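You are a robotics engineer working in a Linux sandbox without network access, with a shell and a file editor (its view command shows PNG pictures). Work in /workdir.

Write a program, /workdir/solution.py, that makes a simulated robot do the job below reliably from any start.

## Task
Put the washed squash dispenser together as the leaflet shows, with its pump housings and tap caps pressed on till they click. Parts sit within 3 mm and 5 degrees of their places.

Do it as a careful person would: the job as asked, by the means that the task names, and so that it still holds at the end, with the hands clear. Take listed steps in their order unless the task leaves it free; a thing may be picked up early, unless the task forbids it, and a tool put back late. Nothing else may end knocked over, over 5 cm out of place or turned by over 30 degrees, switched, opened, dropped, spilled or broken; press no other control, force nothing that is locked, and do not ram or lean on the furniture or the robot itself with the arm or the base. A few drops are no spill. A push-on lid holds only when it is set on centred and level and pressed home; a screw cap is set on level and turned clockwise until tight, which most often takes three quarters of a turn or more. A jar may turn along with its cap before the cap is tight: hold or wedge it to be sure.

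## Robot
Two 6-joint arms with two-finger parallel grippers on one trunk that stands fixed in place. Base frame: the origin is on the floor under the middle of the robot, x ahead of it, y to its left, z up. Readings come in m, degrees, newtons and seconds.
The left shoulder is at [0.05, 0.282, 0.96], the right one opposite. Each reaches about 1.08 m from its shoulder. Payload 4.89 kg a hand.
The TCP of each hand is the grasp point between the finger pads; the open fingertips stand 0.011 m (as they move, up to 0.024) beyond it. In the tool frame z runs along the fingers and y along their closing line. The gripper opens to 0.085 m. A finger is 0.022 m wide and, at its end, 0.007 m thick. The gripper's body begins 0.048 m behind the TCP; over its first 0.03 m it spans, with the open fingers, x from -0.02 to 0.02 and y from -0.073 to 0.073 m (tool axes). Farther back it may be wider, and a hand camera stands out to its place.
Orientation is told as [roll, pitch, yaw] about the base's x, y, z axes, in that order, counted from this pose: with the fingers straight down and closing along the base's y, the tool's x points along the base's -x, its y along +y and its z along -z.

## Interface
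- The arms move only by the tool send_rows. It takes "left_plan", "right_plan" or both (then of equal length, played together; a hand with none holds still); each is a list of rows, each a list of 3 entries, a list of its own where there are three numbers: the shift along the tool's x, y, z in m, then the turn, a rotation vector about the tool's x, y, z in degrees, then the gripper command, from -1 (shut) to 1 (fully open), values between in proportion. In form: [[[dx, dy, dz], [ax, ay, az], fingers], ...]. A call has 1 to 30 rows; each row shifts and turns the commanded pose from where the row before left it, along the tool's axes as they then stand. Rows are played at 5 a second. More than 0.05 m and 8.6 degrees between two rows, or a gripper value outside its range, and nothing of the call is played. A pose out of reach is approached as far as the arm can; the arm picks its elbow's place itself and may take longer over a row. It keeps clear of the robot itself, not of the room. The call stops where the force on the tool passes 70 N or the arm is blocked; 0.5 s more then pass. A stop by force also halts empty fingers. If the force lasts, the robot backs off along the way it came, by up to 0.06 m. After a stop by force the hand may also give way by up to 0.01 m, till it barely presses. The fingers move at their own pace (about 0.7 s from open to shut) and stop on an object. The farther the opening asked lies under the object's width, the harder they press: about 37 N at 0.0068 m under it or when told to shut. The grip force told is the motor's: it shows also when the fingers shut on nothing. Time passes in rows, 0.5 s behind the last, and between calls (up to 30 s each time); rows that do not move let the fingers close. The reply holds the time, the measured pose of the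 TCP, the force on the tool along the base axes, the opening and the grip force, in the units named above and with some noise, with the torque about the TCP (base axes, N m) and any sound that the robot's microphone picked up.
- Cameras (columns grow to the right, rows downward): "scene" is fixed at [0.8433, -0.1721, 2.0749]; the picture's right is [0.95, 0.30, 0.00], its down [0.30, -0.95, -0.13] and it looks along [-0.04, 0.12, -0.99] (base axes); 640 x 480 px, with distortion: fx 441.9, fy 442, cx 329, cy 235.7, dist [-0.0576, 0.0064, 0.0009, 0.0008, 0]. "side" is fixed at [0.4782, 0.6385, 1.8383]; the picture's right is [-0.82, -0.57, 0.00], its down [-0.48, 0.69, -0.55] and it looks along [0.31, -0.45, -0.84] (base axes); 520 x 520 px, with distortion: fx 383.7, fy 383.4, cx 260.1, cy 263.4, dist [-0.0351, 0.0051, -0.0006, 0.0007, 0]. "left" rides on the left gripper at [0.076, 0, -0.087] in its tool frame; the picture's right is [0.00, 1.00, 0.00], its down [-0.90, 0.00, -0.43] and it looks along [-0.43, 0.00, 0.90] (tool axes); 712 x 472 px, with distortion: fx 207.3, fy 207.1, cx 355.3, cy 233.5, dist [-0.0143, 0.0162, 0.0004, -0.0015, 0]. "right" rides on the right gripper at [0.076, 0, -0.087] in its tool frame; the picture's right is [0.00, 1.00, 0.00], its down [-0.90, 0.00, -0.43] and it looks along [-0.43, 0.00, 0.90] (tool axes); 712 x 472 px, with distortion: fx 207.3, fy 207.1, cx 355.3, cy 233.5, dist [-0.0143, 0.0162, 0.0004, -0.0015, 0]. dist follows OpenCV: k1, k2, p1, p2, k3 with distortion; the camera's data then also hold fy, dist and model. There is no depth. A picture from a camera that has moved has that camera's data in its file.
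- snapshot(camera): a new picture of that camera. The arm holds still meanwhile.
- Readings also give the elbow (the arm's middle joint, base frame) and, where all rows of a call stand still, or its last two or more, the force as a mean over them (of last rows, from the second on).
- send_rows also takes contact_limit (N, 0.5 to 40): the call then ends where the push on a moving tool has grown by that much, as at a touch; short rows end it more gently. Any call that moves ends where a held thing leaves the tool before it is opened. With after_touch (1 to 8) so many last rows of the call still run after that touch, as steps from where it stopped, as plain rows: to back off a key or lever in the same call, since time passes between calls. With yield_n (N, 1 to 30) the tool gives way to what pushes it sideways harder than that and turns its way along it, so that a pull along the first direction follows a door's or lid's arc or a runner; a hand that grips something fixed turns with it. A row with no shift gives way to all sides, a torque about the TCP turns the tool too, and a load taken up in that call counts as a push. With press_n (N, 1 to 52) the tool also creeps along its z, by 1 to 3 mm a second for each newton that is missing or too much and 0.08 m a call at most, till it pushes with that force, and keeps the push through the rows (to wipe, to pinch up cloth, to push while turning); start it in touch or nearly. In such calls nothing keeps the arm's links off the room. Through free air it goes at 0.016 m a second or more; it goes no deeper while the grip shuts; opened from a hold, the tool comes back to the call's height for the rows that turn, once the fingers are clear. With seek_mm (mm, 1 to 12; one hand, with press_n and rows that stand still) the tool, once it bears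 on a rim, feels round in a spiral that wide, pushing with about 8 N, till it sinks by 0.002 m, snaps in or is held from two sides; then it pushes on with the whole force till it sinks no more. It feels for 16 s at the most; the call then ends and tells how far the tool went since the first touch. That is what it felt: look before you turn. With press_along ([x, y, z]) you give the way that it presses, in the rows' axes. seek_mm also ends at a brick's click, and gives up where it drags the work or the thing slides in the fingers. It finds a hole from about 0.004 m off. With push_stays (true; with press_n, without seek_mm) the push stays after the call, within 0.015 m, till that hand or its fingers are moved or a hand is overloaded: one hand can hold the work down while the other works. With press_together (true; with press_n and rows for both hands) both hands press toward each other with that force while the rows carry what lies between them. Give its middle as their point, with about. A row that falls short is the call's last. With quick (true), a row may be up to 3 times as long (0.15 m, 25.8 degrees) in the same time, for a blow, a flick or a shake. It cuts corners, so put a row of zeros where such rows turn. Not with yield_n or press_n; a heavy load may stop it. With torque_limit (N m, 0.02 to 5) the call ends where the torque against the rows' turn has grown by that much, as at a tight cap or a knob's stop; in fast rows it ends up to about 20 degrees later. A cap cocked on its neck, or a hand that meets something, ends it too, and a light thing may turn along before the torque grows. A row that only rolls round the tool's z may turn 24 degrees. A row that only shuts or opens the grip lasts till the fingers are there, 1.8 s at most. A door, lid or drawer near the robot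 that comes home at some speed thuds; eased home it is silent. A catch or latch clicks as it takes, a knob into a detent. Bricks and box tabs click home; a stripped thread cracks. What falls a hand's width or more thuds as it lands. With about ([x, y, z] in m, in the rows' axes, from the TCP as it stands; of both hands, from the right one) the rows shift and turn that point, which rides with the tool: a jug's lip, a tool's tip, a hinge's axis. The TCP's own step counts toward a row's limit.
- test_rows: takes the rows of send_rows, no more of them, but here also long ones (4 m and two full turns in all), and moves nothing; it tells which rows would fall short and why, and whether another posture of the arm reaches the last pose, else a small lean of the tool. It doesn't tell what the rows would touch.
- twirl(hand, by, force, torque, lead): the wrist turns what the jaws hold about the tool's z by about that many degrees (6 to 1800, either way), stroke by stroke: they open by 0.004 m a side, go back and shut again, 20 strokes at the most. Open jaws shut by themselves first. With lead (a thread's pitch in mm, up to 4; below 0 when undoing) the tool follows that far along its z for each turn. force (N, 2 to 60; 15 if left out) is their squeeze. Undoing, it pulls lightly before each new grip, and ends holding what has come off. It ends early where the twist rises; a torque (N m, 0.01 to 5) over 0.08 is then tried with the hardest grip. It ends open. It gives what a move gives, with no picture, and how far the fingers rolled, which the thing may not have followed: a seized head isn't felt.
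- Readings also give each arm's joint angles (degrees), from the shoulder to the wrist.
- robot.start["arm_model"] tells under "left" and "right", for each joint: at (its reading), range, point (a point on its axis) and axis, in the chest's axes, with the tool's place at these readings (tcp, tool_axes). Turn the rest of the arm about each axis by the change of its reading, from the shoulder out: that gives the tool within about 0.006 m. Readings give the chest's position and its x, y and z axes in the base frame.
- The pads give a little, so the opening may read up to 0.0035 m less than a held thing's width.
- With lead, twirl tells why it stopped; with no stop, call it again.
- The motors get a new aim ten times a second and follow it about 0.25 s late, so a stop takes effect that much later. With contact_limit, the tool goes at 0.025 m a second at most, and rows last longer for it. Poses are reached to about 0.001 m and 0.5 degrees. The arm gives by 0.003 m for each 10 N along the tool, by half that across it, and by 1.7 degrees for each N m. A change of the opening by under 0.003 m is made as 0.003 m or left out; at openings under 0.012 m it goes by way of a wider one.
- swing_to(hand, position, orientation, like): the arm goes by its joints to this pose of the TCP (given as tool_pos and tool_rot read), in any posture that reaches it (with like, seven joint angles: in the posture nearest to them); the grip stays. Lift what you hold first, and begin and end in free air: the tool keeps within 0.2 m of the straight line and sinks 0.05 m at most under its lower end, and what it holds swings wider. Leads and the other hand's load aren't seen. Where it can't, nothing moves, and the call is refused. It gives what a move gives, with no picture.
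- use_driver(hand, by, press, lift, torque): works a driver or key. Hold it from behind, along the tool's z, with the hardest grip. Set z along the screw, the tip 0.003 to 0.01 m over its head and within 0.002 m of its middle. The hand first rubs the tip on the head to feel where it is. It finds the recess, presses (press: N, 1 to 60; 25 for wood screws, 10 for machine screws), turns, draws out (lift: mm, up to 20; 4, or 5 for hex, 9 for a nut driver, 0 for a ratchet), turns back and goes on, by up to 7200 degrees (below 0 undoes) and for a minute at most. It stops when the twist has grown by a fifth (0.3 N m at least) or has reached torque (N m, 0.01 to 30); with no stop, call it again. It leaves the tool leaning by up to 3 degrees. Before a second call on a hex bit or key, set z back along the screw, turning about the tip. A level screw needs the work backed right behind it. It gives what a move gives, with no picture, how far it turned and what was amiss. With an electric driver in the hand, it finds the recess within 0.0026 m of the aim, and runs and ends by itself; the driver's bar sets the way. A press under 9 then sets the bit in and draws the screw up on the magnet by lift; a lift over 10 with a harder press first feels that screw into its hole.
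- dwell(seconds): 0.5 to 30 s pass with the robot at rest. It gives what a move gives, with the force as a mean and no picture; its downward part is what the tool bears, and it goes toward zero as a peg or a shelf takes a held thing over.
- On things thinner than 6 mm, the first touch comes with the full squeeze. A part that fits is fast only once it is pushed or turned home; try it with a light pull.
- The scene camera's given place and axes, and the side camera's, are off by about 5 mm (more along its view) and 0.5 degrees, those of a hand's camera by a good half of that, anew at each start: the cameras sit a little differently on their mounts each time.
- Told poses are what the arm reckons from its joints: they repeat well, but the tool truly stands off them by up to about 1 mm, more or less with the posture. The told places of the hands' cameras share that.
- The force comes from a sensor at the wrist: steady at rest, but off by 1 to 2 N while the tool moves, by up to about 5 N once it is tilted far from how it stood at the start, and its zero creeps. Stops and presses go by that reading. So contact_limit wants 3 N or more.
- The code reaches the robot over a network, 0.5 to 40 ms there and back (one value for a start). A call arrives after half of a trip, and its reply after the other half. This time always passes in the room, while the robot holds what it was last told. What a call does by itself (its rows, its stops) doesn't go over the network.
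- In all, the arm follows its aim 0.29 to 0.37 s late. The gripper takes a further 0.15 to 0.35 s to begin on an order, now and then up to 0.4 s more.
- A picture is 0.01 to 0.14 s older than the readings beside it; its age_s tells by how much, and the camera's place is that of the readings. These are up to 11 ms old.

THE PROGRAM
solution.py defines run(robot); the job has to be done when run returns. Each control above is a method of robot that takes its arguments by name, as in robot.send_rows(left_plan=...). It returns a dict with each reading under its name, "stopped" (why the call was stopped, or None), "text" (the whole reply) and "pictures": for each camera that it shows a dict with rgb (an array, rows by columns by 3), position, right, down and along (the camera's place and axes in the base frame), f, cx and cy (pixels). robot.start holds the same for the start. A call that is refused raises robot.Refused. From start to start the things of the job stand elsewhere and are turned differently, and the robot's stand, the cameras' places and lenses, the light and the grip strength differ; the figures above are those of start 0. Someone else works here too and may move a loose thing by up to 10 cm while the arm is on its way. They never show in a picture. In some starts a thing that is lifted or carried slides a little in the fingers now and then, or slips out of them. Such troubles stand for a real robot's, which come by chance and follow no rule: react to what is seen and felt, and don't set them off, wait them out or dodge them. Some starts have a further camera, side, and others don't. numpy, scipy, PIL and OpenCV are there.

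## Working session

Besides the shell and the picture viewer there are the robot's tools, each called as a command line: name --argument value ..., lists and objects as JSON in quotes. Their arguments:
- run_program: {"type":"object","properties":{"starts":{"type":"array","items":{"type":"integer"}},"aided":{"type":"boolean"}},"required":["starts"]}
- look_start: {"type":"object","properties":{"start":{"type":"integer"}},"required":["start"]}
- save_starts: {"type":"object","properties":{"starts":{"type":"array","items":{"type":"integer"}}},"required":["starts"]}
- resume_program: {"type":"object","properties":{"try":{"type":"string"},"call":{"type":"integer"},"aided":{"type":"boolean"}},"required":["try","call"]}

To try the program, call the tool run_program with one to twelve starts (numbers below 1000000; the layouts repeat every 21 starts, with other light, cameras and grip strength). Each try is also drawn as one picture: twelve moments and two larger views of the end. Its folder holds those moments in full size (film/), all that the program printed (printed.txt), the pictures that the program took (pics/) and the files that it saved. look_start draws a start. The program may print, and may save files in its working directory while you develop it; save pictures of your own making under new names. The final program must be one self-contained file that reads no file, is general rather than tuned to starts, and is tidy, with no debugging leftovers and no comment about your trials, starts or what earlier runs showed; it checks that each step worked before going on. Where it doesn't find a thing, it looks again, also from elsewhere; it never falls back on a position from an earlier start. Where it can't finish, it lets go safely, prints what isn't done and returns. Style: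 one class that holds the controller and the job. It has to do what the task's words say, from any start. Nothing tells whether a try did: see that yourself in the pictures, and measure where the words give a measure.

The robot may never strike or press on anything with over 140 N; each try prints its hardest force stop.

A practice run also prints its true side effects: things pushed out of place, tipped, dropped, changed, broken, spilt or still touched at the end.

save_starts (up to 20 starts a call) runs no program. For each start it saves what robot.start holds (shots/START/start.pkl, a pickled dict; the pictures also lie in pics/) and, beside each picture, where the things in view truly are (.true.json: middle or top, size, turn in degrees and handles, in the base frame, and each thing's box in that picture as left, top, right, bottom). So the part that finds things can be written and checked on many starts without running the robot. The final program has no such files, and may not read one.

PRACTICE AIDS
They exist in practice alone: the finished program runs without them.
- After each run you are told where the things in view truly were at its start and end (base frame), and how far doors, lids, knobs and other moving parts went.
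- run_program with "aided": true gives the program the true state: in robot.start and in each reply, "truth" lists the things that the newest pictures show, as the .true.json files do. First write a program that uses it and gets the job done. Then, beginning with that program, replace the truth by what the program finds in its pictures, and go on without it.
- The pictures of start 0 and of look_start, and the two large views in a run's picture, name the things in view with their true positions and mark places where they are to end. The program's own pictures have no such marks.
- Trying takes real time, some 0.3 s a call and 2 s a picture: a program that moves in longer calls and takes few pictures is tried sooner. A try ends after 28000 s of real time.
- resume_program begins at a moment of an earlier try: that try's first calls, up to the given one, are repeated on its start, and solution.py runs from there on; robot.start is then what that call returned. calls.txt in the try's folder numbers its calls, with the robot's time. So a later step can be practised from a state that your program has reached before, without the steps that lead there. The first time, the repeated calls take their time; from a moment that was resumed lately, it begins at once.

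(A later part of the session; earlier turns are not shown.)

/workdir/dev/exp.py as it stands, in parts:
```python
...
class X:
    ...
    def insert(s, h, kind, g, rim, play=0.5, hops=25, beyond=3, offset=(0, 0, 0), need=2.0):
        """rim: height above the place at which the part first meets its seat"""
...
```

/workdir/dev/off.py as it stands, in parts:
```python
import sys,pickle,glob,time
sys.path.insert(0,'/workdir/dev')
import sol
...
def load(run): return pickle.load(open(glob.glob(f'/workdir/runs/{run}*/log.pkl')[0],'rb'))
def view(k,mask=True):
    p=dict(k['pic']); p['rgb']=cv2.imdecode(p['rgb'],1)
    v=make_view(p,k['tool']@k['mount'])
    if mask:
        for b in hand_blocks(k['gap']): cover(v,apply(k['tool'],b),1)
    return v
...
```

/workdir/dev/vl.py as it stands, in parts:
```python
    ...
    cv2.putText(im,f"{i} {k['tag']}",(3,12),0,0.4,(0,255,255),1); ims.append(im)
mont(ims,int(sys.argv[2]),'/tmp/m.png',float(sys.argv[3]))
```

```bash
cd /workdir && cut -c1-170 runs/017_start0/notes.txt | head -230
```

```text
   fit camera_mount 0.94/184 d [ 0.5 0.5 -4.1] [-0.1 -0. 0.1]
   fit camera_mount 0.87/171 d [ 0.3 -2.5 1.4] [-0.1 0. -0.3]
   find base 0.43@954,-0,0
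   find dispenser bowl 0.53@996,-262,9 0.46@1028,242,9
   find bowl lid 0.94@986,-453,14 0.86@950,414,124
   find drip pan 0.77@698,2,1
   find drip grid 0.79@697,287,2
   find pump housing 0.69@791,-187,0 0.65@823,252,0
   find spray tube 0.58@710,-403,0 0.57@690,-357,0
   find rack 0.66@698,-376,21
   find bowl seal 0.86@784,337,0 0.81@740,448,0
   find tap cap 0.57@732,-538,0 0.57@724,144,0
   find impeller 0.89@791,-464,0 0.88@780,-327,0
   find tap piston 0.20@709,-463,0 0.15@655,-233,0
   find pump bush 0.77@779,-394,0 0.66@750,-92,0
== #20 t=48 drip pan left cost 1.9 lean 40 w3 from [ 690.1 -101.9  775.1] roll 149 to [ 808.5 -103.6  792.5] roll 155  0.0s
   look 8 
   fit approach 0.95/86 d [ 0.4 0.3 -0.1] [ 0. -0. 0.]
== #23 t=71 drip pan left cost 1.4 lean 40 w3 from [ 690.6 -101.5  775. ] roll 149 to [ 808.5 -103.6  792.5] roll 155  0.0s
   grip 2.8 31.9N
   look 9 truth-est [-1. -1. -1.] tilt 1 yaw 0
   fit measure_load 0.79/46 d [ 0.3 0. -0.5] [-0.2 0.2 -0.3]
   look 10 truth-est [-1. -1. -3.] tilt 1 yaw -0
   fit measure_load 0.22/13 d [-0.5 0. -0.1] [ 0.2 -0.1 -1.2]
   look 11 truth-est [-1. -1. -2.] tilt 1 yaw -0
   fit measure_load 0.32/18 d [-1.8 0. -0. ] [ 0. -0.1 -0.7]
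   fit line_up 1.00/23 d [ 0. 0.8 -0.2] [ 0. 0. -0.]
   lower #39 free [ 0.2 -0.2 -1.3] F [1.  0.  2.1]
   look 12 
   fit check 0.98/91 d [-1.1 3. -3.1] [-0.6 -0.4 -0.5]
   placed drip pan truth-est [ 0. -1.  0.] tilt 0 yaw -0
== #44 t=100 drip grid left cost 3.0 lean 32 w13 from [704.6 287.1 786. ] roll -2 to [810.3   0.8 806.2] roll 160  0.0s
   look 13 
   fit approach 1.00/84 d [ 0.4 -0.5 0. ] [-0. -0. 0.1]
== #47 t=108 drip grid left cost 2.6 lean 32 w13 from [704.2 287.6 786. ] roll -2 to [810.3   0.8 806.2] roll 160  0.0s
   grip 13.9 36.7N
   look 14 truth-est [-0. -1.  1.] tilt 0 yaw -0
   fit measure_load 0.97/66 d [ 0.1 -0. 0.2] [-0.2 0.3 -0.2]
   look 15 truth-est [-2. -1. -0.] tilt 0 yaw 0
   fit measure_load 0.85/58 d [-0.1 0. 0.1] [ 0. -0. 0.]
   look 16 truth-est [-1. -1.  0.] tilt 0 yaw 0
   fit measure_load 0.96/65 d [-0. 0. -0.] [ 0. 0.1 -0. ]
   fit line_up 1.00/38 d [-0. -0.3 -0.2] [ 0. -0. -0.2]
   lower #64 touch [0.2 0.  0.1] F [-0.6 -0.3  2.9]
   look 17 
   fit check 1.00/84 d [0.1 0.5 0.5] [ 0.3 -0.5 -0. ]
   placed drip grid truth-est [-2. -0.  1.] tilt 0 yaw 0
== #69 t=145 bowl seal left cost 4.6 lean 40 w6 from [760.  350.5 769.5] roll 144 to [932.4  84.4 934.3] roll 149  0.2s
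   look 18 
   fit approach 1.00/101 d [ 1.1 0.1 -0.2] [0. 0. 0.]
== #71 t=149 bowl seal left cost 4.5 lean 40 w6 from [760.8 351.3 769.2] roll 144 to [932.4  84.4 934.3] roll 149  0.2s
   grip 5.9 35.5N
   look 19 truth-est [-3. -4.  1.] tilt 0 yaw 0
   fit measure_load 1.00/55 d [-3.7 0.1 -0.1] [0.1 0.2 0. ]
   look 20 truth-est [-1. -1.  1.] tilt 0 yaw 0
   fit measure_load 1.00/55 d [0.1 0.2 0.1] [-0. 0.1 -0. ]
   look 21 truth-est [-1. -1.  1.] tilt 0 yaw 0
   fit measure_load 0.98/54 d [-0.1 0. 0.1] [0. 0.1 0. ]
   fit line_up 0.96/307 d [0.9 0.4 0.4] [-0. -0. 0.2]
   lower #85 touch [-0.3 -0.1 -0.3] F [0.  0.3 1. ]
   lower #94 touch [ 0.4  0.1 17.2] F [0.  0.2 0.7]
   lower #97 free [ 0.9  0.1 -0.8] F [1.2 1.  7.8]
   look 22 
   fit check 0.62/75 d [ 0.9 -0.4 1. ] [0.2 0.2 0. ]
   placed bowl seal truth-est [-1. -2.  0.] tilt 0 yaw 0
== #100 t=198 bowl seal left cost 5.9 lean 40 w6 from [714.  457.  769.4] roll 143 to [937.  -38.5 934.6] roll 152  0.1s
   look 23 
   fit approach 0.99/102 d [ 1.2 -0.3 -0.2] [0. 0. 0.]
== #102 t=203 bowl seal left cost 5.7 lean 40 w6 from [715.  457.7 769.3] roll 143 to [937.  -38.5 934.6] roll 152  0.1s
   grip 5.9 35.6N
   look 24 truth-est [ 0. -2.  1.] tilt 1 yaw 0
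   fit measure_load 1.00/62 d [ 0.3 -0. 0.2] [-0.1 0.2 -0. ]
   look 25 truth-est [-2. -0.  1.] tilt 1 yaw 0
   fit measure_load 0.95/60 d [0.1 0.1 0.2] [-0. 0.1 -0. ]
   look 26 truth-est [-1. -1.  1.] tilt 1 yaw 0
   fit measure_load 0.98/62 d [-0.1 0.1 0.2] [-0. 0.2 -0. ]
   fit line_up 1.00/313 d [ 0.3 -0.2 -0.4] [ 0. -0. 0.]
   lower #118 touch [-0.2  0.1  1.2] F [1.1 0.  1. ]
   press True 2 steps [-0.3  0.2  1.2] F [0.8 0.3 6.3]
   lower #126 touch [-0.7  0.6 18.7] F [0.5 0.  1.3]
   lower #132 touch [-0.  -0.2 18.5] F [-0.1  0.1  1.7]
   lower #135 free [ 1.3  0.4 -0.4] F [0.9 1.4 8.6]
   look 27 
   fit check 0.55/66 d [ 0.6 -0. 1. ] [0. 0.2 0. ]
   placed bowl seal truth-est [-1. -1.  1.] tilt 0 yaw 0
== #138 t=266 pump bush left cost 2.8 lean 40 w12 from [740.2 -91.8 768.4] roll 153 to [942.1  60.6 938.3] roll 147  0.1s
   look 28 
   fit approach 0.95/38 d [ 0.5 -0.2 0. ] [-0. -0. -0.]
== #140 t=269 pump bush left cost 2.7 lean 40 w12 from [740.7 -92.  768.4] roll 153 to [942.1  60.6 938.3] roll 147  0.1s
   grip 12.1 36.9N
   look 29 truth-est [-2. -1.  1.] tilt 0 yaw 0
   fit measure_load 0.93/28 d [ 0.2 -0. -0. ] [ 0. -0.1 -0. ]
   look 30 truth-est [-2. -1.  2.] tilt 0 yaw 0
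   fit measure_load 0.67/20 d [ 0.2 -0. 0. ] [-0. -0.1 0. ]
   look 31 truth-est [-1. -1.  2.] tilt 0 yaw 0
   fit measure_load 0.63/19 d [-0.4 0. 0. ] [-0. 0.1 -0. ]
   fit line_up 1.00/345 d [-0.1 0.1 0.4] [-0. -0. 0.1]
   lower #156 touch [-0.   0.1 -1.4] F [ 0.  -0.2  1. ]
   look 32 
   fit check 0.50/20 d [0. 0.6 0.2] [-0.1 -0.1 0. ]
   placed pump bush truth-est [-1. -1.  0.] tilt 0 yaw 0
== #161 t=300 pump bush right cost 3.6 lean 40 w12 from [ 779.3 -384.5  769.4] roll -84 to [942.2 -58.7 938.7] roll -147  0.1s
   look 33 
   fit approach 1.00/40 d [ 0.3 -0.4 0. ] [ 0. -0. -0.]
== #164 t=311 pump bush right cost 3.0 lean 40 w12 from [ 778.9 -384.8  769.4] roll -84 to [942.2 -58.7 938.7] roll -147  0.0s
   grip 12.1 36.7N
   look 34 truth-est [0. 1. 1.] tilt 0 yaw 0
   fit measure_load 0.93/28 d [ 0.4 0. -0. ] [-0. -0.4 0. ]
   look 35 truth-est [-1. -0.  1.] tilt 0 yaw 0
   fit measure_load 0.30/9 d [-0.6 -0. 0. ] [-0. 0. -0.]
   look 36 truth-est [ 0. -0.  0.] tilt 1 yaw 0
   fit measure_load 0.40/12 d [-0.1 0. 0. ] [-0. -0.1 0. ]
   fit line_up 0.98/331 d [-1.1 -1.1 0.2] [ 0. -0. -0.1]
   lower #179 touch [-0.1 -0.1 -0.4] F [ 0.3 -0.1  0.9]
   look 37 
   fit check 0.68/27 d [-0.4 -0.2 0.2] [ 0.1 -0.2 -0. ]
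   placed pump bush truth-est [-0. -1. -0.] tilt 0 yaw 0
== #184 t=341 impeller right cost 2.2 lean 40 w36 from [ 774.3 -320.6  768.1] roll -130 to [941.8 -60.1 936.8] roll -147  0.1s
   look 38 
   fit approach 1.00/44 d [-0.1 -0.1 -0.1] [ 0. -0. 0.]
== #186 t=345 impeller right cost 2.0 lean 40 w36 from [ 774.1 -320.6  768. ] roll -130 to [941.8 -60.1 936.8] roll -147  0.1s
   grip 34.7 36.5N
   look 39 truth-est [ 0. -0. -1.] tilt 0 yaw 0
   fit measure_load 1.00/31 d [ 0.3 -0. -0. ] [0. 0. 0.]
   look 40 truth-est [ 0. -0. -1.] tilt 0 yaw 0
   fit measure_load 0.42/13 d [ 0.4 -0. -0. ] [0. 0. 0.]
   look 41 truth-est [-0. -0. -1.] tilt 0 yaw 0
   fit measure_load 0.45/14 d [ 0. 0. -0.] [-0. 0. -0.]
   fit line_up 0.98/306 d [ 0.3 -0.1 0. ] [ 0. -0. -0.]
   lower #202 touch [-0.3  0.4  0.4] F [0.2 0.4 1.1]
   look 42 
   fit check 0.84/37 d [-0.1 0. -0.1] [-0.1 0. -0. ]
   placed impeller truth-est [-0.  0. -0.] tilt 0 yaw 0
== #207 t=378 impeller right cost 3.8 lean 40 w36 from [ 794.9 -456.6  768.1] roll -56 to [944.6  56.1 936.8] roll 152  0.1s
   look 43 
   fit approach 1.00/44 d [ 0.7 -0.8 0. ] [-0. -0. -0.]
== #209 t=383 impeller right cost 3.5 lean 40 w36 from [ 793.8 -456.8  768.1] roll -56 to [944.6  56.1 936.8] roll 152  0.1s
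   grip 35.3 36.4N
   look 44 truth-est [ 2.  1. -0.] tilt 0 yaw 0
   fit measure_load 1.00/32 d [-0.9 0. -0. ] [-0. -0. 0.]
   look 45 truth-est [ 0. -1. -1.] tilt 0 yaw 0
   fit measure_load 0.72/23 d [-0.1 -0. -0.1] [0. 0. 0.]
   look 46 truth-est [ 0. -1. -0.] tilt 0 yaw 0
   fit measure_load 0.84/27 d [-0. -0. 0.] [ 0. -0. -0.]
   fit line_up 0.94/199 d [-0.3 0.7 0.4] [-0. 0. 0.]
   lower #223 touch [ 0.2  0.  -0.2] F [ 0.3 -0.3  0.7]
   look 47 
   fit check 0.91/40 d [-0. 0.2 0.1] [-0. 0. -0.]
   placed impeller truth-est [ 0. -1. -0.] tilt 0 yaw 0
== #228 t=416 pump housing right cost 1.1 lean 40 w52 from [ 785.8 -191.4  770.7] roll 147 to [945.4 -68.1 935.5] roll 144  0.1s
   look 48 
   fit approach 0.84/80 d [0.4 0.5 0.1] [-0. -0. -0.]
== #230 t=420 pump housing right cost 0.9 lean 40 w52 from [ 785.8 -190.8  770.7] roll 147 to [945.4 -68.1 935.5] roll 144  0.1s
   grip 51.5 36.0N
   look 49 truth-est [ 31. 435. -50.] tilt 0 yaw 0
   fit measure_load 0.91/59 d [ 0.8 0. -0.4] [-0. -0.4 0. ]
   look 50 
   fit measure_load 0.89/58 d [ 0.4 0. -0. ] [ 0. -0.5 -0. ]
   look 51 
   fit measure_load 0.75/49 d [0. 0. 0.] [ 0. -0.1 -0. ]
   fit line_up 0.77/224 d [-0.1 -0. -0.1] [0. 0. 0.1]
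   lower #246 touch [-0.3  0.1  1.3] F [0.  0.2 0.6]
   TEXT #258 ['heard: snap']
   press True 12 steps [-0.3  0.4 -2.3] F [ 0.5  1.4 27.9]
   look 52 
   fit check 1.00/95 d [-0.9 0.4 1.1] [-0.2 -0.3 0. ]
   placed pump housing truth-est [-127.  313. -160.] tilt 0 yaw 0
== #263 t=466 pump housing right cost 1.4 lean 40 w52 from [819.3 245.3 769.7] roll 155 to [945.1  57.9 935.3] roll 152  0.1s
   look 53 
   fit approach 0.82/78 d [0.2 0.1 0.2] [ 0. -0. -0.]
== #265 t=471 pump housing right cost 1.2 lean 40 w52 from [819.3 245.5 769.9] roll 155 to [945.1  57.9 935.3] roll 152  0.1s
   grip 51.5 37.1N
   look 54 truth-est [ 0. -0.  1.] tilt 0 yaw 0
   fit measure_load 0.92/60 d [ 0.5 0. -0.3] [-0.1 -0.4 0. ]
   look 55 truth-est [-0. -1.  1.] tilt 0 yaw 0
   fit measure_load 0.72/46 d [ 0.5 -0. 0.2] [ 0. -0.7 -0. ]
   look 56 truth-est [-0. -1.  1.] tilt 1 yaw 0
   fit measure_load 0.72/46 d [0.1 0. 0.1] [ 0. -0.2 -0. ]
   fit line_up 0.85/163 d [ 0.4 0.7 -1. ] [-0. -0. -0.2]
   lower #279 free [ 0.1 -0.1 -0. ] F [-0.2  0.   3.6]
   TEXT #290 ['heard: snap']
   press True 11 steps [-0.3 -0.3 -1.5] F [ 4.1  2.2 29. ]
   look 57 
   fit check 1.00/95 d [-1.4 0.3 1.6] [-0.1 -0.1 0. ]
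   placed pump housing truth-est [-0. -1. -0.] tilt 0 yaw 0
== #295 t=514 spray tube right cost 2.2 lean 40 w12 from [ 682.9 -350.3  795.7] roll -144 to [941.1 -59.3 981.7] roll -147  0.1s
   look 58 
   fit approach 0.98/51 d [ 0.1 -0. 0. ] [ 0. -0. -0.]
== #298 t=524 spray tube right cost 1.7 lean 40 w12 from [ 683.  -350.4  795.7] roll -144 to [941.1 -59.3 981.7] roll -147  0.1s
   grip 12.1 36.5N
   look 59 truth-est [-0. -0.  0.] tilt 0 yaw 0
   fit measure_load 0.85/17 d [ 0.1 0. -0. ] [-0. 0.1 -0. ]
   look 60 truth-est [ 0.  0. -1.] tilt 0 yaw 0
   fit measure_load 0.90/18 d [ 0. 0. -0.] [-0. 0. -0.]
   look 61 truth-est [ 0. -0. -0.] tilt 0 yaw 0
   fit measure_load 0.95/19 d [-0. 0. -0.] [-0. -0. 0.]
   fit line_up 0.97/161 d [-0.6 0.4 0.1] [-0. -0. -0.]
   lower #312 free [-0.2 -0.1 -1. ] F [-0.2 -0.1  3.4]
   look 62 
   fit check 0.98/51 d [0.1 0. 0.2] [-0.2 -0.1 0. ]
   placed spray tube truth-est [ 1. -0. -1.] tilt 0 yaw 0
== #317 t=551 spray tube right cost 3.4 lean 40 w12 from [ 715.9 -395.3  795.5] roll -42 to [944.1  56.8 980.6] roll 152  0.1s
   look 63 
   fit approach 1.00/52 d [ 0.7 -0.4 0. ] [ 0. 0. -0.]
== #319 t=556 spray tube right cost 3.0 lean 40 w12 from [ 715.1 -395.5  795.5] roll -42 to [944.1  56.8 980.6] roll 152  0.1s
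   grip 12.1 36.6N
   look 64 truth-est [ 1. -0.  0.] tilt 0 yaw 0
   fit measure_load 0.80/16 d [ 0.2 -0. 0. ] [0.1 0.1 0. ]
   look 65 truth-est [ 0. -1.  1.] tilt 1 yaw 0
   fit measure_load 0.91/20 d [0. 0. 0.] [-0.2 0. -0. ]
   look 66 truth-est [ 0. -0. -0.] tilt 0 yaw 0
   fit measure_load 0.91/21 d [0. 0. 0.] [-0. -0. 0.]
   fit line_up 1.00/163 d [-1.3 0.3 1.3] [-0. -0. -0.]
   lower #333 free [ 0.3  0.  -1.3] F [0.9 0.9 3.6]
   look 67 
   fit check 1.00/52 d [-0.2 -0.1 0.1] [-0. -0.2 0. ]
   placed spray tube truth-est [ 1. -1. -1.] tilt 0 yaw 0
== #338 t=588 dispenser bowl left cost 1.9 lean 40 w3 from [938.2 237.  879. ] roll -93 to [ 860.8   73.7 1019. ] roll -95  0.0s
   look 68 
   fit approach 0.85/179 d [-0.2 -0.9 -0.1] [ 0. 0. -0.3]
== #341 t=598 dispenser bowl left cost 1.4 lean 40 w3 from [938.1 236.4 879. ] roll -93 to [ 860.8   73.7 1019. ] roll -95  0.0s
   grip 2.8 32.3N
   look 69 truth-est [-2. -1.  1.] tilt 0 yaw 0
   fit measure_load 0.84/145 d [-1.9 -0.1 -0.5] [ 0.3 0.8 -0.4]
   look 70 truth-est [-2. -1. -0.] tilt 1 yaw 0
   fit measure_load 0.84/141 d [-0.2 -0.1 -0.4] [ 0.1 -0.2 0. ]
   look 71 truth-est [-0. -1.  1.] tilt 0 yaw -0
   fit measure_load 0.86/145 d [ 0.1 -0.1 -0.3] [0. 0.2 0. ]
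   fit line_up 0.75/377 d [-0.2 -0.1 0.2] [ 0. -0. -0.1]
   lower #354 touch [-0.1 -0.7 -0.6] F [1.1 0.6 1.2]
```

View /workdir/runs/017_start0/film.png

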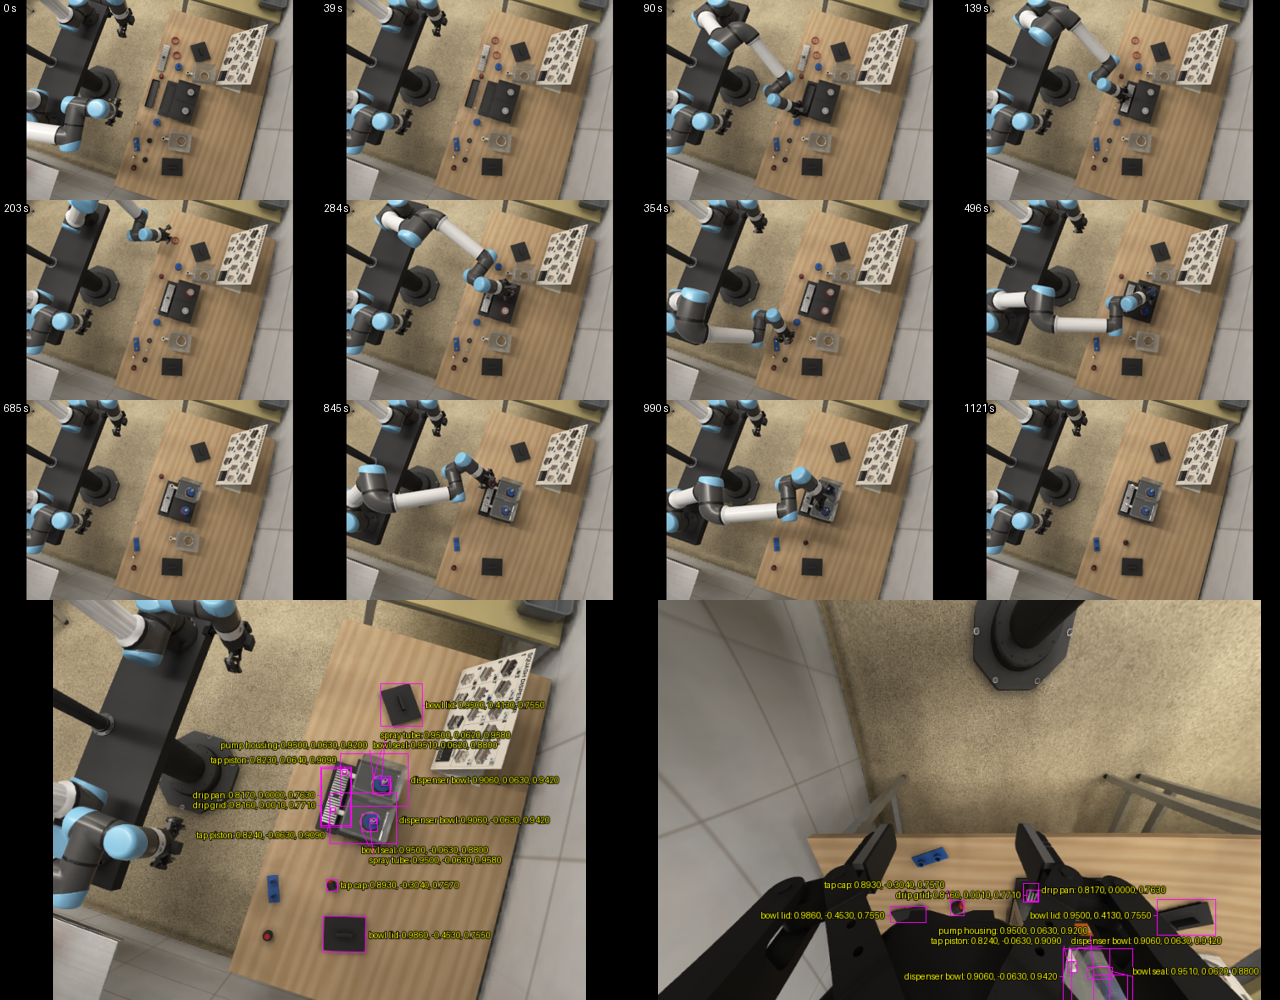

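```bash
cd /workdir && cut -c1-190 runs/017_start0/notes.txt | tail -n +231
```

```text
   look 72 
   fit check 0.72/159 d [-0.6 -0.8 -1.1] [ 0.2 0.6 -0.5]
   placed dispenser bowl truth-est [-0. -1.  1.] tilt 0 yaw -1
== #359 t=629 dispenser bowl right cost 2.1 lean 40 w3 from [ 908.9 -284.9  880.1] roll 66 to [ 860.5  -71.3 1019.2] roll 96  0.0s
   look 73 
   fit approach 0.06/12 d [-8.6 0.1 -0.1] [-0. -0. -0.]
PRINT trying again: the dispenser bowl isn't where it was
   find dispenser bowl 0.44@1045,-244,9
   find bowl lid 0.95@986,-452,14 0.91@950,414,124
   find rack 0.83@701,-378,21
   find tap cap 0.57@723,144,-0 0.42@732,-537,-0
   find tap piston 0.19@709,-462,-0 0.11@655,-232,-0
== #381 t=673 dispenser bowl right cost 3.2 lean 32 w3 from [1025.1 -303.4  881.3] roll -9 to [ 921.4 -117.3 1020. ] roll 11  0.0s
   look 82 
   fit approach 0.87/203 d [-0.4 -0.6 0.1] [-0. -0. 0.]
== #384 t=691 dispenser bowl right cost 2.8 lean 32 w3 from [1024.8 -304.1  881.4] roll -10 to [ 921.4 -117.3 1020. ] roll 11  0.0s
   grip 2.8 33.1N
   look 83 truth-est [ 1. -1. -1.] tilt 1 yaw -1
   fit measure_load 0.77/124 d [ 1.2 -0.1 -0.8] [-0.1 -0. 0.2]
   look 84 truth-est [ 0. -1. -0.] tilt 1 yaw -1
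   fit measure_load 0.58/94 d [ 0. -0.1 -0.3] [-0.1 0.1 0. ]
   look 85 truth-est [-1. -1.  1.] tilt 0 yaw -1
   fit measure_load 0.57/92 d [ 0.1 -0.1 -0. ] [-0. -0. -0.1]
   fit line_up 0.09/43 d [-0.1 -1.7 0.4] [0. 0. 0.2]
   lower #400 touch [ 0.1 -0.9 -0.3] F [ 0.3 -0.1  0.8]
   look 86 
   fit check 0.60/142 d [-0.2 -0.5 -0.1] [ 0.1 0.3 -0.2]
   placed dispenser bowl truth-est [-0. -1.  1.] tilt 0 yaw -1
== #405 t=728 tap piston right cost 1.3 lean 40 w12 from [ 646.8 -227.6  801.3] roll -141 to [813.  -58.4 952.3] roll -144  0.2s
   look 87 
   fit approach 0.80/35 d [-0.2 -0.1 -0. ] [ 0. -0. 0.]
== #407 t=734 tap piston right cost 0.9 lean 40 w12 from [ 646.5 -227.6  801.3] roll -141 to [813.  -58.4 952.3] roll -144  0.2s
   grip 12.1 36.5N
   look 88 truth-est [-0. -0.  1.] tilt 1 yaw 0
   fit measure_load 0.56/5 d [-0.7 0. -0. ] [-0. -0.2 0. ]
   look 89 truth-est [ 1. -0.  1.] tilt 1 yaw 0
   fit measure_load 0.44/4 d [ 0.2 0. -0. ] [-0. -0.1 0. ]
   look 90 truth-est [ 0. -1.  1.] tilt 1 yaw 0
   fit measure_load 0.56/5 d [ 0.1 0. -0. ] [-0. 0.1 -0. ]
   fit line_up 0.95/95 d [ 0.2 -0.1 0.6] [-0. 0. 0.]
   lower #423 touch [ 0.1 -0.2 -0.7] F [0.3 0.3 1.4]
   look 91 
   fit check 0.68/30 d [ 0.5 -0.1 -0.1] [-0.2 0.3 -0. ]
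   placed tap piston truth-est [ 2. -1. -0.] tilt 0 yaw 0
== #428 t=767 tap piston right cost 2.0 lean 40 w12 from [ 702.5 -454.7  801.4] roll -143 to [812.8  66.  952.3] roll -146  0.1s
   look 92 
   fit approach 0.82/36 d [ 0.9 -0.1 -0. ] [ 0. -0. 0.]
== #430 t=771 tap piston right cost 1.8 lean 40 w12 from [ 703.  -455.4  801.3] roll -143 to [812.8  66.  952.3] roll -146  0.1s
   grip 11.5 37.3N
   look 93 truth-est [ 0. -0.  1.] tilt 0 yaw 0
   fit measure_load 0.44/4 d [-0.6 0. -0. ] [-0. -0.2 0. ]
   look 94 truth-est [ 0. -1.  0.] tilt 0 yaw 0
   fit measure_load 0.67/6 d [ 0. -0. 0.] [-0. 0.4 -0. ]
   look 95 truth-est [ 0.  0. -0.] tilt 0 yaw 0
   fit measure_load 0.56/5 d [-0.8 0. 0. ] [-0.1 0.2 -0. ]
   fit line_up 0.95/95 d [-0.4 -0.2 0.6] [-0. 0. 0.]
   lower #444 free [ 0.1 -0.4 -0.3] F [ 0.  -0.7  3.2]
   look 96 
   fit check 0.68/30 d [ 0.4 -0.5 -0.1] [0.1 0.2 0. ]
   placed tap piston truth-est [ 0. -1. -0.] tilt 0 yaw 0
== #449 t=802 tap cap right cost 1.3 lean 40 w34 from [714.4 144.4 769.2] roll -149 to [813.1  65.7 947. ] roll -146  0.2s
   look 97 
   fit approach 0.95/63 d [ 0.8 -1.2 0. ] [ 0. -0. -0.]
== #451 t=806 tap cap right cost 1.2 lean 40 w34 from [715.2 143.2 769.2] roll -149 to [813.1  65.7 947. ] roll -146  0.2s
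   grip 33.2 36.9N
   look 98 truth-est [-1. -0.  1.] tilt 0 yaw 0
   fit measure_load 0.94/47 d [-0.2 -0. 0.3] [ 0. -0. -0.]
   look 99 truth-est [ 0. -0.  1.] tilt 0 yaw 0
   fit measure_load 0.92/46 d [0. 0. 0.2] [-0. -0. 0.]
   look 100 truth-est [ 0. -0. -0.] tilt 1 yaw 0
   fit measure_load 0.80/40 d [0. 0. 0.2] [-0. -0.1 0. ]
   fit line_up 0.54/54 d [-0.5 -0.4 1. ] [-0. 0. 0.]
   lower #467 touch [ 0.2 -0.3  3.5] F [-0.2  0.3 -0.4]
   lower #471 touch [-0.   0.7  2.5] F [0.1 0.2 0.2]
   press False 6 steps [ 2.4  0.7 -1.5] F [-4.6 -1.1 11.6]
   look 101 truth-est [-1.  0. -0.] tilt 0 yaw 0
   fit measure_load 0.94/47 d [0.1 0. 0.2] [-0. -0.1 0. ]
   look 102 truth-est [0. 0. 0.] tilt 0 yaw 0
   fit measure_load 0.86/43 d [0. 0. 0.1] [-0. -0.1 0. ]
   fit line_up 0.63/63 d [1.8 0.7 0.5] [-0. 0. -0.]
   lower #489 touch [-0.6  0.   2.9] F [ 0.  -0.1  0.1]
   press False 4 steps [ 1.2 -0.3 -1.1] F [-2.2 -1.   6.3]
PRINT trying again: the tap cap doesn't go in
   TEXT #496 ['right hand out of reach, approached as far as the arm can: row 19 (row 19: joint 6 at its end (1 is at the shoulder); short by 0.032 m and 2.0 degrees)']
   lower #497 free [11.7 21.1 67.1] F [ 0.1 -0.7 -0.2]
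   find bowl lid 0.86@950,414,124 0.83@986,-453,14
   find rack 0.84@701,-378,21
   find tap cap 0.59@732,-538,-0 0.10@896,-307,-0
== #517 t=914 tap cap right cost 2.0 lean 40 w34 from [ 888.5 -302.5  769.7] roll -152 to [813.4 -60.2 947. ] roll -154  0.1s
   look 111 
   fit approach 0.35/27 d [-1.6 0.9 0. ] [ 0. -0. -0.]
PRINT trying again: the tap cap isn't where it was
   find bowl lid 0.93@986,-453,14 0.87@950,414,124
   find rack 0.82@701,-378,21
   find tap cap 0.56@732,-538,-0 0.09@896,-306,-0
== #539 t=963 tap cap right cost 2.1 lean 40 w34 from [ 888.1 -301.9  769.4] roll -152 to [813.4 -60.2 947. ] roll -154  0.1s
   look 120 
   fit approach 0.32/25 d [-1.3 0.5 0. ] [ 0. -0. -0.]
PRINT trying again: the tap cap isn't where it was
   find bowl lid 0.94@986,-452,14 0.85@950,414,124
   find rack 0.82@701,-378,21
   find tap cap 0.58@731,-538,-0 0.11@895,-307,-0
== #561 t=1013 tap cap right cost 2.0 lean 40 w34 from [ 887.5 -302.9  769.7] roll -152 to [813.4 -60.2 947. ] roll -154  0.1s
   look 129 
   fit approach 0.28/22 d [-1.3 1.5 0. ] [ 0. -0. -0.]
PRINT trying again: the tap cap isn't where it was
   find bowl lid 0.87@950,414,124 0.85@986,-453,14
   find rack 0.85@701,-378,21
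   find tap cap 0.60@731,-538,-0 0.09@896,-307,-0
== #583 t=1063 tap cap right cost 2.0 lean 40 w34 from [ 888.1 -302.4  769.7] roll -152 to [813.4 -60.2 947. ] roll -154  0.1s
   look 138 
   fit approach 0.33/26 d [-1.7 1.2 -0. ] [ 0. -0. -0.]
PRINT trying again: the tap cap isn't where it was
   find bowl lid 0.91@986,-453,14 0.86@950,414,124
   find rack 0.82@697,-374,21
   find tap cap 0.55@731,-538,-0 0.10@895,-306,-0
PRINT stopped: the tap cap couldn't be fitted; not done: tap cap, tap cap, bowl lid, bowl lid
```

```bash
cd /workdir && cut -c1-200 runs/015_start0/printed.txt | tail -40; cut -c1-200 runs/014_start0/printed.txt | tail -40; grep -n "def push" -A28 dev/exp.py; sed -n 455,500p runs/017_start0/calls.txt | cut -c1-200
```

```text
push [0. 0. 1.] [-1.1 -0.3  4.1] [817.3  69.9 942.3]
push [-1.1 -0.3  4.1] [-3.8  1.1  7.7] [817.4  69.7 942.2]
push [-3.8  1.1  7.7] [-5.4 -0.3  9.1] [817.2  69.9 942.3]
   truth dispenser bowl [0.906, 0.063, 0.943] -90.0 0 [0.875, 1.01]
push [-5.4 -0.3  9.1] [-9.   1.5 13.3] [817.7  69.6 942.3]
push [-9.   1.5 13.3] [-9.3 -0.3 15.8] [817.5  69.7 942.1]
push [-9.3 -0.3 15.8] [-13.6   0.5  18.3] [818.   69.9 942.3]
   truth dispenser bowl [0.906, 0.063, 0.943] -90.0 0 [0.875, 1.01]
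push [-13.6   0.5  18.3] [-15.6   1.3  21.7] [818.1  69.9 942.2]
push [-15.6   1.3  21.7] [-18.5   1.3  25. ] [818.1  70.  942.1]
   TEXT ['heard: snap']
push [-18.5   1.3  25. ] [-23.8   1.4  26.8] [817.6  69.7 941. ]
   truth dispenser bowl [0.907, 0.063, 0.943] -90.0 0 [0.875, 1.01]
   truth tap cap [0.824, 0.064, 0.928] -93.0 0 [0.912, 0.944]
   truth dispenser bowl [0.907, 0.063, 0.943] -90.0 0 [0.875, 1.01]
[relax] t=488.2 p=[817.   69.8 941.2] F=[-2.8  3.4 -1.4] gap=34.1 g=36.2
[grip] t=489.4 p=[817.   69.7 941.3] F=[-3.7  3.2 -1.6] gap=43.7 g=0.1
   truth tap cap [0.823, 0.063, 0.928] -93.0 0 [0.912, 0.944]
   truth dispenser bowl [0.906, 0.063, 0.942] -90.0 0 [0.875, 1.01]
in hand piston change [-0.45  0.   -0.01] rpy [ 0.02 -0.3  -0.  ] 0.44 4 [0.76 0.15 0.5  0.49 0.89 0.01]
   truth tap piston [0.655, -0.233, 0.822] -1.0 0 [0.8, 0.845]
base fit [949.81  63.76 875.28] rpy [-0.    0.    0.02] 0.98 98 [0.26 1.49 0.78 0.01 0.01 0.67]
in hand piston change [-0.35 -0.   -0.  ] rpy [ 0. -0. -0.] 0.33 3 [0.51 0.15 0.5  0.5  1.   0.01]
   truth tap piston [0.823, 0.064, 0.957] 24.0 1 [0.935, 0.98]
   hop 0 1 [0. 0.] landed [0.64 0.23 1.82] F [1.4 0.9 3. ]
   part in base frame [-127.25    0.17   11.84] rpy [-0.06 -0.1   0.01]
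   truth tap piston [0.824, 0.064, 0.91] 24.0 1 [0.887, 0.932]
[grip] t=432.6 p=[813.6  64.  947.9] F=[1.6 0.7 2.1] gap=22.3 g=0.1
   truth tap piston [0.823, 0.064, 0.909] 24.0 0 [0.887, 0.932]
==== fetch cap
table fit [724.43 143.69 739.27] rpy [  0.   0. -45.] 0.99 154 [0.11 0.11 0.4  0.01 0.01 0.01]
   truth tap cap [0.724, 0.143, 0.756] -103.0 0 [0.74, 0.772]
[grip] t=458.4 p=[718.1 150.3 769.2] F=[-3.3  3.2 -1.4] gap=34.1 g=36.7
in hand cap change [0.35 0.02 0.23] rpy [-0.1  -0.04  0.  ] 0.98 49 [0.38 0.13 0.41 0.35 0.88 0.01]
   truth tap cap [0.724, 0.143, 0.816] -103.0 0 [0.8, 0.832]
base fit [951.78  64.17 874.93] rpy [-0.    0.   -0.21] 0.67 67 [0.26 1.49 0.76 0.01 0.01 0.67]
in hand cap change [0.02 0.   0.2 ] rpy [-0.02 -0.06  0.  ] 0.9 45 [0.39 0.13 0.43 0.35 0.89 0.01]
   truth tap cap [0.821, 0.065, 0.957] -93.0 0 [0.941, 0.973]
[lower] t=475.4 p=[816.6  70.1 942.5] F=[-3.8  3.1 -0.9] gap=34.1 g=36.9
   part in base frame [-127.37   -0.08   38.08] rpy [ -0.04  -0.2  -34.92]
   truth tap cap [0.823, 0.064, 0.929] -93.0 0 [0.913, 0.945]
   truth dispenser bowl [0.906, 0.063, 0.942] -90.0 0 [0.875, 1.01]
[press] t=476.7 p=[816.4  70.  942.3] F=[-3.9  3.2  3.1] gap=34.1 g=36.7
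   part in base frame [-127.46   -0.21   37.92] rpy [  0.04  -0.4  -34.96]
[press] t=477.9 p=[816.1  70.  941.6] F=[-5.3  3.1  6.1] gap=34.1 g=36.5
   part in base frame [-127.66   -0.24   37.25] rpy [  0.11  -0.6  -34.99]
[press] t=479.2 p=[815.6  69.8 941. ] F=[-7.1  3.5  8.8] gap=34.1 g=36.7
   part in base frame [-128.15   -0.33   36.63] rpy [  0.19  -0.5  -34.63]
[press] t=480.5 p=[813.7  69.7 939. ] F=[-9.8  3.9 10.5] gap=34.1 g=36.3
   part in base frame [-130.12   -0.45   34.62] rpy [  0.11  -0.4  -34.69]
[press] t=481.8 p=[813.2  69.6 937.7] F=[-10.1   3.4  11.4] gap=34.1 g=36.7
   part in base frame [-130.62   -0.55   33.32] rpy [  0.11  -0.4  -34.69]
[press] t=483.0 p=[813.2  69.8 931.9] F=[-6.2  3.1  6.7] gap=34.1 g=37.0
   part in base frame [-130.55   -0.34   27.53] rpy [  0.19  -0.5  -34.63]
   truth tap cap [0.82, 0.064, 0.919] -92.0 1 [0.903, 0.935]
   truth dispenser bowl [0.893, 0.063, 0.952] -90.0 16 [0.861, 1.043]
[grip] t=486.5 p=[813.3  69.9 935. ] F=[-3.7  3.  -2.1] gap=43.7 g=0.1
   truth tap cap [0.818, 0.064, 0.922] -94.0 10 [0.903, 0.941]
   truth dispenser bowl [0.898, 0.063, 0.949] -91.0 10 [0.866, 1.032]
221:    def push(s, h, way, top, f0, name):
222-        z0 = s.tool(h)[2, 3]; want = 0
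223-        for i in range(30):
224-            f = s.force(h) - f0
225-            if f[2] > top: break
226-            want = f[2] + 3
227-            step = (np.array(way) * want + f) * [0.22, 0.22, 0.6]
228-            s.move(h, shifted(s.aim[h], np.clip(step, -2.5, 2.5) * MM), still=2); print('push', f, s.force(h) - f0, s.tool(h)[:3, 3] / MM)
229-            if i % 3 == 2: s.look(h); s.tell('bowl')
230-            if 'snap' in s.reply['text'] or s.tool(h)[2, 3] < z0 - 6 * MM: break
455 813.8 s send_rows
456 813.8 s snapshot
457 816.8 s send_rows
458 816.8 s snapshot
459 818.9 s send_rows
460 818.9 s snapshot
461 820.8 s send_rows
462 822.5 s send_rows
463 823.9 s send_rows
464 825.4 s send_rows
465 826.9 s send_rows
466 828.3 s send_rows
467 830.2 s send_rows
468 831.0 s send_rows
469 832.5 s send_rows
470 834.0 s send_rows
471 835.8 s send_rows
472 837.1 s send_rows
473 838.4 s send_rows
474 839.6 s send_rows
475 840.9 s send_rows
476 842.2 s send_rows
477 843.5 s send_rows
478 845.1 s send_rows
479 847.0 s send_rows
480 847.0 s snapshot
481 849.1 s send_rows
482 849.1 s snapshot
483 851.1 s send_rows
484 852.7 s send_rows
485 854.2 s send_rows
486 855.7 s send_rows
487 857.1 s send_rows
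488 858.6 s send_rows
489 860.4 s send_rows
490 861.7 s send_rows
491 863.0 s send_rows
492 864.3 s send_rows
493 865.5 s send_rows
494 867.2 s send_rows
495 868.9 s send_rows
496 873.5 s send_rows
497 876.6 s send_rows
498 877.7 s send_rows
499 879.1 s send_rows
500 880.4 s send_rows
```

```bash
cd /workdir/dev && cat mont.py && cat > /tmp/v.py <<'E'
import sys; sys.path.insert(0,'/workdir/dev')
from off import *
log=load(sys.argv[1])
ims=[]
for i in map(int,sys.argv[3:]):
    v=view(log[i]); im=(255*(v.rgb[:,:,::-1]/255.)**0.7).astype(np.uint8).copy()
    cv2.putText(im,str(i),(5,20),0,0.7,(0,255,255),2); ims.append(im)
n=int(sys.argv[2]); ims+= [ims[0]*0]*(-len(ims)%n)
cv2.imwrite('/tmp/m.png',np.vstack([np.hstack(ims[i:i+n]) for i in range(0,len(ims),n)]))
E
cp /tmp/v.py v.py; python3 v.py 017 2 99 100 12 84
```

```text
import sys,cv2,numpy as np
def mont(ims,cols,out,scale=1):
    ims=[cv2.resize(i,None,fx=scale,fy=scale,interpolation=cv2.INTER_CUBIC if scale>1 else cv2.INTER_AREA) for i in ims]
    h=max(i.shape[0] for i in ims); w=max(i.shape[1] for i in ims)
    rows=(len(ims)+cols-1)//cols
    M=np.zeros((rows*h,cols*w,3),np.uint8)
    for k,i in enumerate(ims):
        if i.ndim==2: i=cv2.cvtColor(i,cv2.COLOR_GRAY2BGR)
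        M[k//cols*h:k//cols*h+i.shape[0],k%cols*w:k%cols*w+i.shape[1]]=i
    cv2.imwrite(out,M)
if __name__=='__main__':
    mont([cv2.imread(f) for f in sys.argv[4:]],int(sys.argv[2]),sys.argv[1],float(sys.argv[3]))
```

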